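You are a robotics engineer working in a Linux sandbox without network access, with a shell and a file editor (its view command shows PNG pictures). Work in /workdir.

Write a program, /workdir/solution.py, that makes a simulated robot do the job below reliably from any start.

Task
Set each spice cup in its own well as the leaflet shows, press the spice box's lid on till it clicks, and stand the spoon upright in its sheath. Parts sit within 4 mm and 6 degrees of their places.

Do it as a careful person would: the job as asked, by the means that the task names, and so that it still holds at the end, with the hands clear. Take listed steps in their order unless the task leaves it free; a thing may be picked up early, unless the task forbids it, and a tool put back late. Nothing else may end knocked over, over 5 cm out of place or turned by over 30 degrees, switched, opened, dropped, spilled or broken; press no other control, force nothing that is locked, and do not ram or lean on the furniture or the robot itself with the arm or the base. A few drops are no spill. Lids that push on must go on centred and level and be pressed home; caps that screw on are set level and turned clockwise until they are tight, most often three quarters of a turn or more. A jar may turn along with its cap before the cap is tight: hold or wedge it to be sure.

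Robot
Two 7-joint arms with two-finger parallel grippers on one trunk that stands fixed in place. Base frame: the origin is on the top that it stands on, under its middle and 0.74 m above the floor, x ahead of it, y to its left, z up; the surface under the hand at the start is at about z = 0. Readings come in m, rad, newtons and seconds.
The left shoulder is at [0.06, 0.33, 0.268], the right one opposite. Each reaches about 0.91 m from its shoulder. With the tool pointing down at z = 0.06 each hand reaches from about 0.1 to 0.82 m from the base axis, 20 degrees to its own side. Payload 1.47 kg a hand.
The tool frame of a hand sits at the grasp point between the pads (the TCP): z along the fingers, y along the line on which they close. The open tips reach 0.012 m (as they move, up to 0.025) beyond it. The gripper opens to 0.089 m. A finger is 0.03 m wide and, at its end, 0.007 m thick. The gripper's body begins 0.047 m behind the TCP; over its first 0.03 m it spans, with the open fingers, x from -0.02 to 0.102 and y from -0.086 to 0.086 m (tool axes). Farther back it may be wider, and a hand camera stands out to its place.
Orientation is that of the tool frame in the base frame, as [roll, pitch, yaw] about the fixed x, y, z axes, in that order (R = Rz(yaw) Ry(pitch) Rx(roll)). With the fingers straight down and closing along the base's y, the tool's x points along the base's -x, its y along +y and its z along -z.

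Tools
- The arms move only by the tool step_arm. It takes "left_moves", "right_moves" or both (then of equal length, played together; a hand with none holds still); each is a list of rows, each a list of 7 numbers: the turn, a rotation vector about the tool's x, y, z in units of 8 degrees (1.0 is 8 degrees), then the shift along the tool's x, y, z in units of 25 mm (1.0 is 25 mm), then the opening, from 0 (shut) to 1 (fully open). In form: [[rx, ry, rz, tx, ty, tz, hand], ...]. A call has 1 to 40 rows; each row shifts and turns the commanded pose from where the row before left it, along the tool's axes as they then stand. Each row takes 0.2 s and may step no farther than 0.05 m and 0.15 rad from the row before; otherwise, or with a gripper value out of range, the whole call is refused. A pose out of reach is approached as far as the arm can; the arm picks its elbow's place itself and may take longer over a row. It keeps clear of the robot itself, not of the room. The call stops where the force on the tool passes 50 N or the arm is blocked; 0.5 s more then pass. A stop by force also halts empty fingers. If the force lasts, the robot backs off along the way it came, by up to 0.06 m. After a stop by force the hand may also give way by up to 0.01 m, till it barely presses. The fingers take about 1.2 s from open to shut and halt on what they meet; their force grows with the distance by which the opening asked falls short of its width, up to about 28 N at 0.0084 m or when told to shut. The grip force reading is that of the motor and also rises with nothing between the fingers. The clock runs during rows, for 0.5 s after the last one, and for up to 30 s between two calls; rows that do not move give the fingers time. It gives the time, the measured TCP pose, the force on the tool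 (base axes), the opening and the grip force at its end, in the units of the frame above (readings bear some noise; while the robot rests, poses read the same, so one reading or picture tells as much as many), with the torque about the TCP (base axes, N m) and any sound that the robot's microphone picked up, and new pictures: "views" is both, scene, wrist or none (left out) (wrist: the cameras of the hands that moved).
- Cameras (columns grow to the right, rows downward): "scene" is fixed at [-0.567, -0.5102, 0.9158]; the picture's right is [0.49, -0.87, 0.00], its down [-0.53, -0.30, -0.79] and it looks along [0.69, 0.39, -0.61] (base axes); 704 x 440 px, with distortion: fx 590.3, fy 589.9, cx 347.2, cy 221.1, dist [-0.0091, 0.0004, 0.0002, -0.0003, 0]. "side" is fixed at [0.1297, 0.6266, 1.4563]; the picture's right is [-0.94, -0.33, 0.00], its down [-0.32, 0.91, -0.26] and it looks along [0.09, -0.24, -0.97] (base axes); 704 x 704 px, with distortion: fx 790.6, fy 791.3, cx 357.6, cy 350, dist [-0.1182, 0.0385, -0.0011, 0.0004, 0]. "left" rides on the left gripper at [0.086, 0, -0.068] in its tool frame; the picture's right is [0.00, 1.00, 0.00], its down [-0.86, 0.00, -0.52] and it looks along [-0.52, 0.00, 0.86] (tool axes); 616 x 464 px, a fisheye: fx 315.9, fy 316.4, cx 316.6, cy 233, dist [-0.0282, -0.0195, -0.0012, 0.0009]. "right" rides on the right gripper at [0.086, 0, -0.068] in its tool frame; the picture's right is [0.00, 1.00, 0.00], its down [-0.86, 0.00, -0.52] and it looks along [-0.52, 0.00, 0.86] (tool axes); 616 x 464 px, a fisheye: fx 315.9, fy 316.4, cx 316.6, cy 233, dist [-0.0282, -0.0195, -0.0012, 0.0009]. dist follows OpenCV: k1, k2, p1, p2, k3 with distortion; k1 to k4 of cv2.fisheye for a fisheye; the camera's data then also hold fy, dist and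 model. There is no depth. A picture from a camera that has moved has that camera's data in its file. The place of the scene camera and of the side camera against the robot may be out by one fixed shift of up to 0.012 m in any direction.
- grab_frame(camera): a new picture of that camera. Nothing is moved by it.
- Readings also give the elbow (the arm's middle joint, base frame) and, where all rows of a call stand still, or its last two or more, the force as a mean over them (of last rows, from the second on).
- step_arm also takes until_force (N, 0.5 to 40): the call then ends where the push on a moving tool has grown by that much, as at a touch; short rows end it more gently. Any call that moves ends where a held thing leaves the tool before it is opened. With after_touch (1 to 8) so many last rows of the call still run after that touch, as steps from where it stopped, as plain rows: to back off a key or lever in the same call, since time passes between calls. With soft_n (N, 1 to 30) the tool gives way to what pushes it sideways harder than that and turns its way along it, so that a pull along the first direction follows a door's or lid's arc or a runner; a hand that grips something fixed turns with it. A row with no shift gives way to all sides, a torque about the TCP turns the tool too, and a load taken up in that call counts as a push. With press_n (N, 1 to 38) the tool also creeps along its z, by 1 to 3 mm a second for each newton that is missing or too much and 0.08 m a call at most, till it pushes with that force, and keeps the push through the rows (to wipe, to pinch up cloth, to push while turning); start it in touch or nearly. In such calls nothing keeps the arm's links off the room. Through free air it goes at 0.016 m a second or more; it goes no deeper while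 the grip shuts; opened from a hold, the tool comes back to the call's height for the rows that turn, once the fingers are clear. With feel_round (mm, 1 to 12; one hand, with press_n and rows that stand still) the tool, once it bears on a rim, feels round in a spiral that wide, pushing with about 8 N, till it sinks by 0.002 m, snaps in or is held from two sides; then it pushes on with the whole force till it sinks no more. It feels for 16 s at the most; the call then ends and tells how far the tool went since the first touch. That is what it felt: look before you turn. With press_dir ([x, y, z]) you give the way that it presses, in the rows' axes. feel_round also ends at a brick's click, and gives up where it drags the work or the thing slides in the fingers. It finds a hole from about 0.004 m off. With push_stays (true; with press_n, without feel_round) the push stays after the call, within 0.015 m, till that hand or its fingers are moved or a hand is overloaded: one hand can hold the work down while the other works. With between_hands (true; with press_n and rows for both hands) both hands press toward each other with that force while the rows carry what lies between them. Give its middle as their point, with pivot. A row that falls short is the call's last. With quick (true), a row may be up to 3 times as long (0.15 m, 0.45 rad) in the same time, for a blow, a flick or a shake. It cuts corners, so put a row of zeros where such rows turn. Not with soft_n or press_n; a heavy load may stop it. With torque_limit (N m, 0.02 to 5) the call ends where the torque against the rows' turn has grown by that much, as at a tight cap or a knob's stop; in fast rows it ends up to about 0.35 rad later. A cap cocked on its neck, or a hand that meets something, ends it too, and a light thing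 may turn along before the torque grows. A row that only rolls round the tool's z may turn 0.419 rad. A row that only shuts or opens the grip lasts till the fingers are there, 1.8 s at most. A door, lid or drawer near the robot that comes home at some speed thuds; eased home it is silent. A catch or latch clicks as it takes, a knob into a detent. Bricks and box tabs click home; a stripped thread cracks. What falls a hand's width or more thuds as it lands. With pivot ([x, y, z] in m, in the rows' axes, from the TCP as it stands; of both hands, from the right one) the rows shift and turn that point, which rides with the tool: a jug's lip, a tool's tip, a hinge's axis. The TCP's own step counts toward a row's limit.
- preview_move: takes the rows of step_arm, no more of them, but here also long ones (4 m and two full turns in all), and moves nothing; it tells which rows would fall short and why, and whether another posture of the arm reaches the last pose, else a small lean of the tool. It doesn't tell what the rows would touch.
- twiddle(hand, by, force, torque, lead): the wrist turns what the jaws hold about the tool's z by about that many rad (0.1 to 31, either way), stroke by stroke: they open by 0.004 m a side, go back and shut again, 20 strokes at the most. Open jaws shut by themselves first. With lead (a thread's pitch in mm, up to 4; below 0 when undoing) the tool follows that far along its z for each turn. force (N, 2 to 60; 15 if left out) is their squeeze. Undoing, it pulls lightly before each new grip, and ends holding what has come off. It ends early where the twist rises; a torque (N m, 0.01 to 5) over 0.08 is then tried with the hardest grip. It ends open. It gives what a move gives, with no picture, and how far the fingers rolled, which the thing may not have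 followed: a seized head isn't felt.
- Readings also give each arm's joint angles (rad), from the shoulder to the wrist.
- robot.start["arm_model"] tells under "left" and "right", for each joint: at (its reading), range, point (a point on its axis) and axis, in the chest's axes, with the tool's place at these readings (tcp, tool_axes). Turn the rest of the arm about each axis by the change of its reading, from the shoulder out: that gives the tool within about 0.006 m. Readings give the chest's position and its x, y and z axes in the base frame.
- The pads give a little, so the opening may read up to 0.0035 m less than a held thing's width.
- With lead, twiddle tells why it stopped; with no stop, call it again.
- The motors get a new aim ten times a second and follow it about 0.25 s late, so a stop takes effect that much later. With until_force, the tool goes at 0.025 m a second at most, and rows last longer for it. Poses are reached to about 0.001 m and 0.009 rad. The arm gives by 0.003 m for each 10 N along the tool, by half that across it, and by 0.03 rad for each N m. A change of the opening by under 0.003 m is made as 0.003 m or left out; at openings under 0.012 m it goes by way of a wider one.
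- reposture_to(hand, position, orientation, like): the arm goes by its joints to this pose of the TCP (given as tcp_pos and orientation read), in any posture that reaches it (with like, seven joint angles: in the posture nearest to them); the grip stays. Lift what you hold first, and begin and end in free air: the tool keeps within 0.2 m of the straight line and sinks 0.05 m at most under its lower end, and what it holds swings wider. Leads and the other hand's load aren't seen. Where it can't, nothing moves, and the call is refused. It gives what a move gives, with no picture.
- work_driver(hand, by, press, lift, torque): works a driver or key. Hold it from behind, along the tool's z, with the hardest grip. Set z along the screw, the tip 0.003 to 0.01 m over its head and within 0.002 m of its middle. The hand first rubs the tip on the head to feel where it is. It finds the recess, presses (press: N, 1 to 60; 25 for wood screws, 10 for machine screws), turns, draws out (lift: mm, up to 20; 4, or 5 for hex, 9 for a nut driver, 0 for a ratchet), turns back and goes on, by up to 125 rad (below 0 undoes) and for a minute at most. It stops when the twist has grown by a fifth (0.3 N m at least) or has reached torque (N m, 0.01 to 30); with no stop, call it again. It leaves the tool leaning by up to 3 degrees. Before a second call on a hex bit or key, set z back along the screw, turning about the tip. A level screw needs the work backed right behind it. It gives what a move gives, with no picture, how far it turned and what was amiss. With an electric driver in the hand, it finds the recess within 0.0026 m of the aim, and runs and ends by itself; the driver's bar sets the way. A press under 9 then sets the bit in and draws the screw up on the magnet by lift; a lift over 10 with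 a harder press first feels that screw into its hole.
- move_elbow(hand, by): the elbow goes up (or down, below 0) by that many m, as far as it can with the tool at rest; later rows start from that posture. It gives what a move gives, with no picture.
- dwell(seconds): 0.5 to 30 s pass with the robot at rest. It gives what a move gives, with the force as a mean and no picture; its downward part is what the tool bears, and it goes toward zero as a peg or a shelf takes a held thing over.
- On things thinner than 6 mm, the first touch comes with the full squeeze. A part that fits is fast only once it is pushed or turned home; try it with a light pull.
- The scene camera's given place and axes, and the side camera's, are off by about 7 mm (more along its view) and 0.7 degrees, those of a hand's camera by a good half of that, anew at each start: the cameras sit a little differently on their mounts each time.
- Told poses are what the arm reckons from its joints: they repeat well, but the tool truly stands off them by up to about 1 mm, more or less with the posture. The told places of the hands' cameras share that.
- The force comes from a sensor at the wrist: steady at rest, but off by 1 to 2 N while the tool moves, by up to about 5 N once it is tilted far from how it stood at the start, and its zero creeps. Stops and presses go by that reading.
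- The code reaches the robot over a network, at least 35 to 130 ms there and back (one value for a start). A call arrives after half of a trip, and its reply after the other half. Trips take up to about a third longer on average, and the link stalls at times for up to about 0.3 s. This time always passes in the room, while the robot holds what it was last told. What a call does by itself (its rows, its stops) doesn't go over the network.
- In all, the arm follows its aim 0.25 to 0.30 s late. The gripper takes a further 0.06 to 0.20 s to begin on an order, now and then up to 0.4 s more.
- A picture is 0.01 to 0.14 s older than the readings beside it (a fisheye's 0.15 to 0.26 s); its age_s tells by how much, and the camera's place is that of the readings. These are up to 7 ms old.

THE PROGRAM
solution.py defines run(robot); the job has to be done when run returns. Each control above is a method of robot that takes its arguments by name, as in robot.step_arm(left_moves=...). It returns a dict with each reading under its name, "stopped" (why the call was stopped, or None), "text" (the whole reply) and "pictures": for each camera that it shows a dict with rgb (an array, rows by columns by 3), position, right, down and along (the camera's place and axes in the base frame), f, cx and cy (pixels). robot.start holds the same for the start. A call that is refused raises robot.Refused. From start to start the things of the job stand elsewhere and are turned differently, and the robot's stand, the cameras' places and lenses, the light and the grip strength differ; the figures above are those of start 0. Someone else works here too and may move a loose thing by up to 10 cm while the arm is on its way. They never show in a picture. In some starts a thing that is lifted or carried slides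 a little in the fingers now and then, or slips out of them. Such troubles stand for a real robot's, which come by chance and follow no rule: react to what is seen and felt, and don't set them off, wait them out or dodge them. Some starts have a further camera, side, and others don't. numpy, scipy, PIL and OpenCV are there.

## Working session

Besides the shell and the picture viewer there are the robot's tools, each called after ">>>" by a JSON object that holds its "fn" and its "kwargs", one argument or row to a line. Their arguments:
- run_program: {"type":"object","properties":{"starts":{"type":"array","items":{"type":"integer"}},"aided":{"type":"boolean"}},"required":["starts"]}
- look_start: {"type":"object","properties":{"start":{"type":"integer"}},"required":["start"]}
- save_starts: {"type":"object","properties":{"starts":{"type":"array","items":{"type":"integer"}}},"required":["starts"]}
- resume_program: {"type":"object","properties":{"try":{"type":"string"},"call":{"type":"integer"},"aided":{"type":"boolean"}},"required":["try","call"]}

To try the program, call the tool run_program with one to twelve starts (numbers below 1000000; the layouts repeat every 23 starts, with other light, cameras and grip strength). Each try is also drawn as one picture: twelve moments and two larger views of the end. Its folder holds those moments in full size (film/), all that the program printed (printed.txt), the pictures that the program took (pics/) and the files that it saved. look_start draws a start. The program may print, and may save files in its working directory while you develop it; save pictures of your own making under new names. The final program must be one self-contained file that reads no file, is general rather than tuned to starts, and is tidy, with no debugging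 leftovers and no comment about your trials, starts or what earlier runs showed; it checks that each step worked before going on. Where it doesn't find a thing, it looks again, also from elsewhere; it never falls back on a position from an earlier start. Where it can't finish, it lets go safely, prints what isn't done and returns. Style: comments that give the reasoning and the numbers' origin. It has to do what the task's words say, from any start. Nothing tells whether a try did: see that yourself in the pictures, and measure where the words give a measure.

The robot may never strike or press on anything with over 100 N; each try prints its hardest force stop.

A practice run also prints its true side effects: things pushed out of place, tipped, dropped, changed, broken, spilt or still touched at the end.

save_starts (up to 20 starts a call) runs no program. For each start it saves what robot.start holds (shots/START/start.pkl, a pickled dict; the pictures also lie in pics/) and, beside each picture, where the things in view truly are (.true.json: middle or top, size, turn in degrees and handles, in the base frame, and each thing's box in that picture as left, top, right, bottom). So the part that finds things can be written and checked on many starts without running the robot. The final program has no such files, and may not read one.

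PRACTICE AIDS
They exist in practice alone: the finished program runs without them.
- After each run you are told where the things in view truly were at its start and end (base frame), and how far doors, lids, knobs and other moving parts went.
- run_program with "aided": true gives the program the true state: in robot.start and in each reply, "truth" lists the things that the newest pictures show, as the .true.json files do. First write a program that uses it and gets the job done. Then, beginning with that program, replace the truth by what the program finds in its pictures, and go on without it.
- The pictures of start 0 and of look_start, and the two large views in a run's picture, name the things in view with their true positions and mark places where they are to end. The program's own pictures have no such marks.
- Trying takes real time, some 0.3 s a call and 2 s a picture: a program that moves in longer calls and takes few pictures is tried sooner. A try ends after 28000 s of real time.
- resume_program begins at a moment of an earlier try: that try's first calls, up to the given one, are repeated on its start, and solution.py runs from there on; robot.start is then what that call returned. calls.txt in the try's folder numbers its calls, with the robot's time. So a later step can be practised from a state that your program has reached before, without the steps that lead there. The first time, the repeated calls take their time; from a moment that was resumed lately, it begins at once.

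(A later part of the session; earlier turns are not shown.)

```bash
cd /workdir; wc -l src/*; cat src/a_head.py; cat src/d_arm.py
```

```text
  149 src/a_head.py
  239 src/b_view.py
  277 src/c_find.py
  350 src/d_arm.py
  229 src/e_table.py
  562 src/f_job.py
 1806 total
"""Fill the spice box as its leaflet shows, press its lid on and stand the spoon in its sheath.

The hand cameras find everything. Their mounts are first calibrated on the box, and each part is
then measured again just before it is taken, while it is held and after it is let go, by fitting
its known shape to the picture. Lengths are in m and angles in rad, in the base frame. A part's
place is six numbers: the middle of its foot, its turn, and its tilt as a rotation vector's x and y.
"""
from collections import namedtuple
from contextlib import suppress
from copy import copy
from functools import partial
from itertools import product

import cv2
import numpy as np
from scipy import ndimage
from scipy.optimize import least_squares, linear_sum_assignment, minimize
from scipy.spatial.transform import Rotation

DEG = np.pi / 180
UPRIGHT_ENOUGH = 4 * DEG  # of the 6 degrees allowed; the rest is for the error of the measure

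# The leaflet's steps in their order. Well 0 is the one next to the sheath and the others follow
# anticlockwise, as in its picture "from above"; None is the middle well.
WELLS = {"salt": None, "chilli": 1, "turmeric": 0, "mustard seed": 3, "cardamom": 2,
         "cumin": 5, "coriander": 4}

# Colours as log(red/green), log(blue/green) and log brightness, each less that of the table top
# in the same picture, which cancels the camera's exposure and colour cast.
SPICE_TINTS = {"salt": (0.24, 0.12, 0.78), "chilli": (1.2, 0.02, -0.12),
               "turmeric": (0.55, -1.0, 0.41), "mustard seed": (0.33, 0.11, -0.58),
               "cardamom": (0.03, -0.49, 0.19), "cumin": (0.52, -0.19, -0.15),
               "coriander": (0.35, -0.19, 0.5)}
WOOD_TINT = (0.55, -0.26)
GREY_TINT = np.array([0.22, 0.13])

# Sizes of the parts, measured in calibrated pictures and by touch.
CUP_R, CUP_H, CUP_RIM = 0.026, 0.042, (0.0253, 0.0263)  # the rim's crest and its outer edge
CUP_FOOT_R, SPICE_R = 0.0225, 0.024
WELL_PITCH, WELL_R, WELL_TOP = 0.064, 0.0279, 0.022
BOX_R, BOX_SHOULDER, RIM_R, RIM_TOP = 0.103, 0.0265, 0.0976, 0.0305
SHEATH_OUT, SHEATH_R, SHEATH_HOLE_R, SHEATH_TOP = 0.121, 0.011, 0.0081, 0.0405
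FLOOR = 0.004  # of the wells, the sheath and the hole in the spoon's stand
LID_R, LID_RING, LID_H, KNOB_R, KNOB_TOP = 0.105, (0.0877, 0.1026), 0.0317, 0.014, 0.054
LID_REST, LID_HOME = 0.0235, 0.022  # its foot's height, loose on the box and after the click
STAND_HALF, STAND_H = 0.0217, 0.028
HANDLE_R, HANDLE_L, SPOON_L = 0.0045, 0.0775, 0.101
BOWL_HALF_W, BOWL_HALF_L, BOWL_FACE, BOWL_DEPTH = 0.0093, 0.012, -0.002, 0.0055

# The hand. The fingers swing on a linkage, so their tips pass the TCP by more as they close.
FULL_OPENING = 0.089
TIP_BY_WIDTH = ([0.0, 0.022, 0.053, 0.067, 0.089], [0.0245, 0.025, 0.0226, 0.0196, 0.0125])
FINGER_HALF, TIP_THICK = 0.015, 0.007
TIP_LENGTH, FINGER_THICK = 0.009, 0.0125  # behind its thin tip a finger steps out to this


class Setback(Exception):
    """A step went amiss in a way that a new try may mend."""


class Unseen(Setback):
    """A held part cannot be made out in the picture."""


class Slip(Setback):
    def __init__(self, name, place):
        super().__init__(f"the {name} slipped out of the fingers")
        self.name, self.place = name, place


def unit(angle):
    return np.stack([np.cos(angle), np.sin(angle)], -1)


def wrap(angle):
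    return (angle + np.pi) % (2 * np.pi) - np.pi


def distance(a, b):
    """Distance on the table's plane."""
    return np.linalg.norm(np.asarray(a)[..., :2] - np.asarray(b)[..., :2], axis=-1)


def tip_reach(width):
    return float(np.interp(width, *TIP_BY_WIDTH))


def upright(centre, height=0.0, turn=0.0):
    return np.array([*centre[:2], height, turn, 0.0, 0.0])


def raised(place, by):
    return place + [0, 0, by, 0, 0, 0]


def tilted(foot, axis, turn=0.0):
    """The place of a part whose own z points along the axis."""
    hinge = unit(np.arctan2(axis[0], -axis[1]))
    return np.array([*foot, turn, *(hinge * np.arctan2(np.hypot(*axis[:2]), axis[2]))])


def frame(place):
    """The origin and the axes of a part at that place."""
    tilt, turn = Rotation.from_rotvec([[*place[4:6], 0], [0, 0, place[3]]]).as_matrix()
    return place[:3], tilt @ turn


def tilt_of(place):
    return np.hypot(*place[4:6])


def tilts_for(place, yaw):
    """How far a part is tilted toward yaw (-90 to 270 degrees), and how far to the right of it."""
    axis = frame(place)[1][:, 2]
    return (np.pi / 2 - np.arctan2(axis[2], axis[:2] @ unit(yaw)),
            np.arcsin(np.clip(axis[:2] @ unit(yaw - np.pi / 2), -1, 1)))


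def put(points, origin, axes):
    return origin + points @ axes.T


def well_centre(box, well):
    """The box's turn is the direction of its sheath."""
    return box[:2] + (0 if well is None else WELL_PITCH * unit(box[3] + well * 60 * DEG))


def sheath_centre(box):
    return box[:2] + SHEATH_OUT * unit(box[3])


def ring(radius, height, centre=(0.0, 0.0), count=None):
    """Points round a level circle, anticlockwise from above."""
    count = count or int(np.clip(radius * 1800, 32, 120))
    spokes = radius * unit(np.arange(count) * 2 * np.pi / count)
    return np.c_[spokes + centre[:2], np.full(count, height)]


def disc(radius, height, centre=(0.0, 0.0)):
    return np.vstack([ring(radius * part, height, centre, 12) for part in (0.35, 0.7, 1.0)])


def cylinder(radius, bottom, top, centre=(0.0, 0.0)):
    return np.vstack([ring(radius, height, centre, 16) for height in (bottom, top)])


def block(xs, ys, zs):
    """Points throughout a block, as the grid of the given coordinates."""
    return np.stack(np.meshgrid(xs, ys, zs), -1).reshape(-1, 3)

# ------------------------------------------------------------------------------------ the arms

# yaw is the direction of the hand's camera side; lean tilts the hand's body toward that side.
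Pose = namedtuple("Pose", "x y z yaw lean", defaults=[0.0])

# The robot is fixed at 45 degrees to the wall behind the table. These are the direction of that
# wall and its distance, less 15 mm for the socket on it.
TO_WALL, WALL = unit(-45 * DEG), 0.54
MARGIN = 0.015  # the room that the hand likes to have from the things round it
TRAVEL_Z = 0.17  # puts the fingertips 4 cm over the spoon, the tallest of the parts
# Heading, reach and height at which a hand can turn round, clear of the wall and the leaflet,
REST = {"left": (60 * DEG, 0.28, 0.34), "right": (25 * DEG, 0.26, 0.34)}
# and at which it is out of the other's way, even where that one works beyond the middle.
IDLE = {"left": (70 * DEG, 0.28, 0.4), "right": (12 * DEG, 0.26, 0.52)}
# The arm as its arm_model gives it: upper arm, forearm and hand, each as (along, across).
UPPER_ARM, FOREARM, HAND = (0.293, 0.0525), (0.3425, 0.0775), (0.247, 0.076)
TWISTS = np.arange(-165, 166, 5) * DEG  # 10 degrees short of the last joint's stops
# With the fingertips at the table, a hand that leans farther touches it with wrist or camera.
LEANS = np.arange(-60, 26, 5) * DEG
HAND_BODY = np.vstack([
    block([0.05, 0.075, 0.102], [-0.025, 0, 0.025], [-0.047]),  # the camera
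    block([0.115], [-0.025, 0.025], [-0.08]),
    block([-0.04, 0.04], [-0.055, 0, 0.055], [-0.075]),  # the gripper's body
    *(ring(0.05, back, count=16) for back in np.arange(-0.2, -0.09, 0.02)),
    ring(HAND[1] + 0.045, -HAND[0], count=16)])  # the wrist, to whichever side it stands out


def tool_axes(yaw, lean):
    return Rotation.from_euler("yxz", [-lean, np.pi, yaw]).as_matrix()


def backed(pose, by):
    """The pose drawn back along the fingers."""
    return Pose(*(pose[:3] - by * tool_axes(pose.yaw, pose.lean)[:, 2]), pose.yaw, pose.lean)


def hand_points(pose, width=FULL_OPENING):
    """Points on the outside of the hand."""
    tip, across = tip_reach(width), np.array([-1, 1])
    along = [-FINGER_HALF, 0, FINGER_HALF]
    fingers = [block(along, across * (width / 2 + out), [z]) for out, z in
               ((TIP_THICK, tip), (FINGER_THICK, tip - TIP_LENGTH), (0.03, -0.03), (0.042, -0.047))]
    return put(np.vstack([*fingers, HAND_BODY]), np.array(pose[:3]), tool_axes(pose.yaw, pose.lean))


class Arm:
    def __init__(self, robot, name, table):
        self.robot, self.name, self.table, self.reply = robot, name, table, robot.start
        model = robot.start["arm_model"][name]
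        self.shoulder = np.add(model["point"][0], robot.start["chest position"])
        self.handed = -np.sign(model["axis"][0][2])  # the sense in which joints 1 and 7 count
        told = robot.start["pictures"][name]
        camera = np.array([told["right"], told["down"], told["along"]]).T
        self.mount = np.r_[(told["position"] - self.read("tcp_pos")) @ self.axes,
                           Rotation.from_matrix(self.axes.T @ camera).as_rotvec()]
        self.opening = FULL_OPENING
        self.hold = None
        self.clicks = 0

    def read(self, reading):
        return np.array(self.reply[f"{self.name}_{reading}"])

    @property
    def axes(self):
        return Rotation.from_euler("xyz", self.read("orientation")).as_matrix()

    @property
    def pose(self):
        axes = self.axes
        return Pose(*self.read("tcp_pos"), np.arctan2(axes[0, 1], -axes[1, 1]),
                    np.arcsin(-axes[2, 0]))

    @property
    def foot(self):
        """Where the held part's foot is."""
        return self.hold.frame(self.read("tcp_pos"), self.axes)[0]

    def heading(self, place):
        return np.arctan2(place[1] - self.shoulder[1], place[0] - self.shoulder[0])

    def polar(self, pose):
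        """A pose as heading and reach from the shoulder, height, twist off the heading and lean."""
        heading = self.heading(pose)
        return np.array([heading, distance(pose, self.shoulder), pose.z,
                         wrap(pose.yaw - heading), pose.lean])

    def at(self, heading, reach, z, twist=0.0, lean=0.0):
        return Pose(*(self.shoulder[:2] + reach * unit(heading)), z, heading + twist, lean)

    def room(self, *poses):
        """The least room that the hand and its load have from tall things at these poses."""
        points = [hand_points(pose, self.opening) for pose in poses]
        if self.hold:
            points += [put(cylinder(self.hold.part.radius, 0, self.hold.part.height),
                           *self.hold.frame(np.array(pose[:3]), tool_axes(pose.yaw, pose.lean)))
                       for pose in poses]
        return self.table.tall_room(np.vstack(points))

    def roomy(self, pose, off_wall=0.0):
        """The nearest pose at which the hand can turn right round, drawn back so far from the wall.

        It then sweeps 0.135 m, which has to miss both the arm's own base and the mast's pole.
        """
        place = np.maximum(pose[:2] - off_wall * TO_WALL, [0.14, -np.inf])
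        span = 0.97 * (np.hypot(*UPPER_ARM) + np.hypot(*FOREARM))  # the elbow stays a little bent
        farthest = HAND[1] + np.sqrt(span ** 2 - (pose.z + HAND[0] - self.shoulder[2]) ** 2)
        return self.at(self.heading(place), np.clip(distance(place, self.shoulder), 0.25, farthest),
                       pose.z, np.clip(self.polar(pose)[3], *TWISTS[[0, -1]]), pose.lean)

    def over(self, place, z, twist=0.0):
        """The upright pose nearest over a place that is clear of tall things."""
        pose = Pose(*place[:2], z, self.heading(place) + twist)
        return max((self.roomy(pose, by) for by in np.arange(0, 0.25, 0.02)),
                   key=lambda pose: min(self.room(pose), MARGIN))

    def path(self, *goals, step=0.03):
        """Poses through the goals, on arcs round the arm's base and without winding the wrist."""
        poses, start = [], self.polar(self.pose)
        wound = self.handed * self.read("joint angles")[6]
        start[3] = wound + wrap(start[3] - wound)
        for end in map(self.polar, goals):
            way = end - start
            length = np.linalg.norm([way[0] * max(start[1], end[1]), way[1], way[2]])
            count = int(np.ceil(max(1, length / step, np.hypot(way[0] + way[3], way[4]) / 0.12)))
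            poses += [self.at(*(start + way * part)) for part in np.arange(1, count + 1) / count]
            start = end
        return poses

    def route(self, goal):
        """The goal, after a detour away from the wall if the way is tighter than its two ends."""
        enough = min(MARGIN, self.room(self.pose, goal)) - 0.005
        if self.room(*self.path(goal)) >= enough:
            return [goal]
        routes = [[goal], *([self.roomy(self.pose, by), self.roomy(goal, by), goal]
                            for by in np.arange(0.04, 0.25, 0.04))]
        print("detour", round(enough, 3), [round(float(self.room(*self.path(*route))), 3) for route in routes])  # DEV
        return max(routes, key=lambda route: min(self.room(*self.path(*route)), enough))

    def rows(self, poses):
        rows, tcp, axes = [], self.read("tcp_pos"), self.axes
        for pose in poses:
            aim = tool_axes(pose.yaw, pose.lean)
            turn = Rotation.from_matrix(axes.T @ aim).as_rotvec() / (8 * DEG)
            rows.append([*turn, *((pose[:3] - tcp) @ axes / 0.025), self.opening / FULL_OPENING])
            tcp, axes = np.array(pose[:3]), aim
        return np.array(rows).tolist()

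    def reaches(self, first, *more):
        """Whether the arm can go to these poses in turn. A preview's rows may be long ones."""
        rows = self.rows([*self.path(first)[::-4][::-1], *more])
        return "fall short" not in self.robot.preview_move(**{f"{self.name}_moves": rows})["text"]

    def step(self, rows, **options):
        try:
            self.reply = self.robot.step_arm(**{f"{self.name}_moves": rows}, **options)
        except self.robot.Refused as refusal:
            raise Setback(f"a move was refused: {refusal}") from refusal
        self.clicks += "snap" in (self.reply.get("heard") or "")
        if self.hold and ("left the tool" in (self.reply["stopped"] or "")
                          or self.read("grip_width") < 0.4 * self.hold.part.width):
            name, place, self.hold = self.hold.name, upright(self.foot), None
            raise Slip(name, place)

    def go(self, goal, step=0.03, detour=False):
        poses = self.path(*(self.route(goal) if detour else [goal]), step=step)
        for first in range(0, len(poses), 40):
            self.step(self.rows(poses[first:first + 40]))
            if self.reply["stopped"]:
                raise Setback(f"the {self.name} arm was stopped: {self.reply['stopped']}")
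        if np.linalg.norm(np.subtract(self.pose[:3], goal[:3])) > 0.006:
            raise Setback(f"the {self.name} arm fell short")

    def travel(self, goal):
        self.square_up()
        self.go(goal, 0.04, detour=True)

    def lift(self, by, step=0.015):
        self.go(self.pose._replace(z=self.pose.z + by), step)

    def feel(self, goal, force=4.0):
        """Creep toward the goal till something is touched; returns how far it still is."""
        self.step(self.rows(self.path(goal, step=0.003)[:40]), until_force=force)
        return np.linalg.norm(np.subtract(self.pose[:3], goal[:3]))

    def grip(self, opening):
        self.opening = opening
        self.step([[0.0] * 6 + [opening / FULL_OPENING]])
        return float(self.read("grip_width"))

    def look(self):
        """A picture after a still row, since the picture is older than the pose given with it."""
        self.step([[0.0] * 6 + [self.opening / FULL_OPENING]], views="wrist")
        return View(self.reply["pictures"][self.name], self.mount, self.read("tcp_pos"), self.axes,
                    float(self.read("grip_width")))

    def square_up(self):
        """Bring the elbow back into the vertical plane through the hand.

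        It drifts out of that as the hand turns, and the upper arm may then flip right round.
        """
        if max(abs(self.read("joint angles")[[2, 4]])) < 0.2:
            return
        heading, reach, z, twist, _ = self.polar(self.pose)
        out, up = reach - HAND[1], z + HAND[0] - self.shoulder[2]
        upper, fore, span = np.hypot(*UPPER_ARM), np.hypot(*FOREARM), np.hypot(out, up)
        at_shoulder, at_elbow = np.arccos(np.clip(
            [(upper ** 2 + span ** 2 - fore ** 2) / (2 * upper * span),
             (upper ** 2 + fore ** 2 - span ** 2) / (2 * upper * fore)], -1, 1))
        crank, fore_crank = np.arctan2(*UPPER_ARM[::-1]), np.arctan2(*FOREARM[::-1])
        pitch = np.pi / 2 - np.arctan2(up, out) - at_shoulder - crank
        bend = np.pi - at_elbow + crank + fore_crank
        joints = [-self.handed * heading, pitch, 0, bend, 0, np.pi - pitch - bend,
                  self.handed * twist]
        with suppress(self.robot.Refused):  # the arm then works on as it stands
            self.reply = self.robot.reposture_to(
                hand=self.name, position=self.read("tcp_pos").tolist(),
                orientation=self.read("orientation").tolist(), like=np.array(joints).tolist())

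    def rise(self, z=TRAVEL_Z):
        """Draw the hand back along its fingers, then out from the base and upright at height z."""
        if self.pose.z < 0.13:
            self.go(backed(self.pose, min(0.09, 0.14 - self.pose.z)), 0.02)
        _, _, height, twist, lean = self.polar(self.pose)
        goal = self.over(self.pose, max(height, z), twist)
        if abs(lean) > 3 * DEG or np.linalg.norm(np.subtract(goal[:3], self.pose[:3])) > 0.01:
            self.go(goal, detour=True)

    def park(self):
        self.rise(REST[self.name][2])
        self.travel(self.at(*REST[self.name]))
        self.square_up()


# A part that is carried: how to fit it, convex bodies that cover all of it that is not glass, its
# radius and height, how far above its foot the fingertips take it, the opening that they come
# with, the width that they then read, and the scatter in the measure of its swing in the hand.
Part = namedtuple("Part", "fit bodies radius height grip opening width scatter")
# 18 mm of a cup's wall are a firm hold and leave the fingertips 6 mm over the wells' plate.
CUP = Part(fit_cup, [cylinder(CUP_R + 0.002, 0, CUP_H)], CUP_R, CUP_H, CUP_H - 0.018,
           0.07, 0.0505, 2 * DEG)
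LID_SECTION = [(LID_RING[0] - 0.002, LID_H), (LID_R, LID_H), (LID_R, 0), (LID_R - 0.007, 0)]
LID = Part(fit_lid, [np.array([[*(r * unit((step + end) * 15 * DEG)), z] for r, z in LID_SECTION
                               for end in (0, 1)]) for step in range(24)],
           LID_R, KNOB_TOP, LID_H + 0.0035, 0.05, 0.0276, 0.8 * DEG)
# This puts the pads on the top of the handle, which is thicker than the bowl above it.
SPOON = Part(fit_spoon, SPOON_BODIES, BOWL_HALF_W, SPOON_L, 0.056, 0.04, 0.0096, 4 * DEG)
# A cup on its side, to be taken by its two ends; its turn is square to its axis.
LYING_CUP = CUP._replace(height=2 * CUP_R, grip=CUP_R, width=CUP_H - 0.001)
# The spoon as it is taken where it lies too close to something for the usual hold.
CRAMPED_SPOON = SPOON._replace(grip=0.02, opening=0.025)
PARTS = {"lid": LID, "spoon": SPOON, **dict.fromkeys(WELLS, CUP)}


class Hold:
    """How a part at some place is taken by a hand of that yaw and lean, and then sits in it.

    x is where its gripped point is in the tool's axes, its turn against the hand's yaw, its roll
    about the tool's x and the hand's lean at which it is upright.
    """

    def __init__(self, name, place, yaw, lean=0.0, aside=0.0, opening=None, part=None):
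        self.name, self.place, self.yaw, self.part = name, place, yaw, part or PARTS[name]
        self.opening = opening or self.part.opening
        tilt, roll = tilts_for(place, yaw)
        deeper = 0.0
        if self.part is CUP:  # the fingertips have to pass the widest line of one that is lying
            deeper = 0.4 * CUP_R * max(0.0, np.sin(tilt - lean))
        elif self.part is LID:  # the corners of slanting fingertips have to stay off its glass
            deeper = -FINGER_HALF * abs(np.tan(tilt - lean))
        self.depth = self.part.height - self.part.grip + 2 * abs(deeper)  # how far it is in the hand
        self.x = np.array([aside, 0, tip_reach(self.part.width) - deeper, place[3] - yaw, roll,
                           lean - tilt])
        self.grain = None

    def frame(self, tcp, axes, x=None):
        x = self.x if x is None else x
        own = axes @ tool_axes(0, x[5]).T @ Rotation.from_euler("zx", x[3:5]).as_matrix()
        return put(x[:3], tcp, axes) - self.part.grip * own[:, 2], own

    def pose(self, place, yaw):
        """The hand's pose that has the part at that place, or as near its tilt as it can lean."""
        lean = max(self.x[5] + tilts_for(place, yaw)[0], LEANS[0])
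        offset, _ = self.frame(np.zeros(3), tool_axes(yaw, lean))
        return Pose(*(place[:3] - offset), yaw, lean)

    @property
    def grasp(self):
        return self.pose(self.place, self.yaw)

    def resting(self, spot, yaw):
        """A place in which the part can be left: upright if the hand can lean so far, else lying.

        A cup rights itself from 35 degrees. The spoon is laid as flat as the hand can.
        """
        least, most = LEANS[[0, -1]] - self.x[5]
        if self.name != "spoon" and least < 35 * DEG:
            return upright(spot)
        tilt = np.clip(most if most > -least else least, -np.pi / 2, np.pi / 2)
        return tilted([*spot, self.part.width / 2], [*(np.sin(tilt) * unit(yaw)), np.cos(tilt)])

    def bodies(self, view):
        return [put(body, *self.frame(view.tcp, view.axes)) for body in self.part.bodies]

    def close_on(self, pose, view):
        """The fingers have just shut on the part, and so centred and squared it."""
        gripped = put(np.array([0, 0, self.part.grip]), *frame(self.place))
        self.x[:3] = (gripped - view.tcp) @ view.axes * [1, 0, 1]
        self.x[4:] = 0.0, pose.lean - tilts_for(self.place, pose.yaw)[0]
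        self.grain = self._grain(view, self.x)

    def measure(self, view, lookalikes):
        """Flat pads leave a part free to slide along them and to swing about their line."""
        if self.part is CUP:
            x = self._follow_grain(view)
        else:
            slack = [0.0005 + 0.004 * abs(np.sin(self.x[5])), 0.001, 0.004, 0, 0.01, 0.08]
            fit = self.part.fit([view.unmasked()], self.x, slack,
                                lambda x: self.frame(view.tcp, view.axes, x),
                                lookalikes if self.part is SPOON else ())
            print("hold", self.name, ((fit.x - self.x) * 1e3).round(1), round(fit.quality, 2), round(fit.shown, 2))  # DEV
            if self.part is SPOON and fit.shown < 0.7:  # against the spices it has no outline
                return
            x = fit.x if fit.quality > 0.45 else None
        if x is None:
            raise Unseen(f"the {self.name} cannot be made out in the hand")
        if abs(x[2] - self.x[2]) > 0.0015 or abs(x[5] - self.x[5]) > self.part.scatter:  # DEV
            print("MOVED in hand", self.name, ((x - self.x) * 1e3).round(1).tolist())  # DEV
        self.x[[0, 2]] = x[[0, 2]]
        if abs(x[5] - self.x[5]) > self.part.scatter:
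            self.x[5] = x[5]

    def _follow_grain(self, view):
        """The pads hide too much of a cup's rim, so it is followed by the grain of its spice."""
        def match(x):
            # A swing shifts the grain much as a slide does, and is the less likely of the two.
            return np.corrcoef(self.grain, self._grain(view, x))[0, 1] - abs(x[5] - self.x[5])

        # By chance the grain matches by up to 0.25, and a fine powder hardly matches itself better.
        if match(self.x) > 0.45:
            return self.x
        best = max((self.x + [0, 0, slide, 0, 0, swing * DEG] for swing in np.arange(-12, 13, 1.5)
                    for slide in np.arange(-0.008, 0.014, 0.0004)), key=match)
        print("grain", round(match(self.x), 2), round(match(best), 2))  # DEV
        return best if match(best) > 0.3 or match(best) - match(self.x) < 0.05 else None

    def _grain(self, view, x):
        patch = block(*[np.arange(-0.015, 0.015, 0.0007)] * 2, [CUP_H - 0.004])
        return view.values(view.layers["grain"],
                           view.project(put(patch, *self.frame(view.tcp, view.axes, x))))
```

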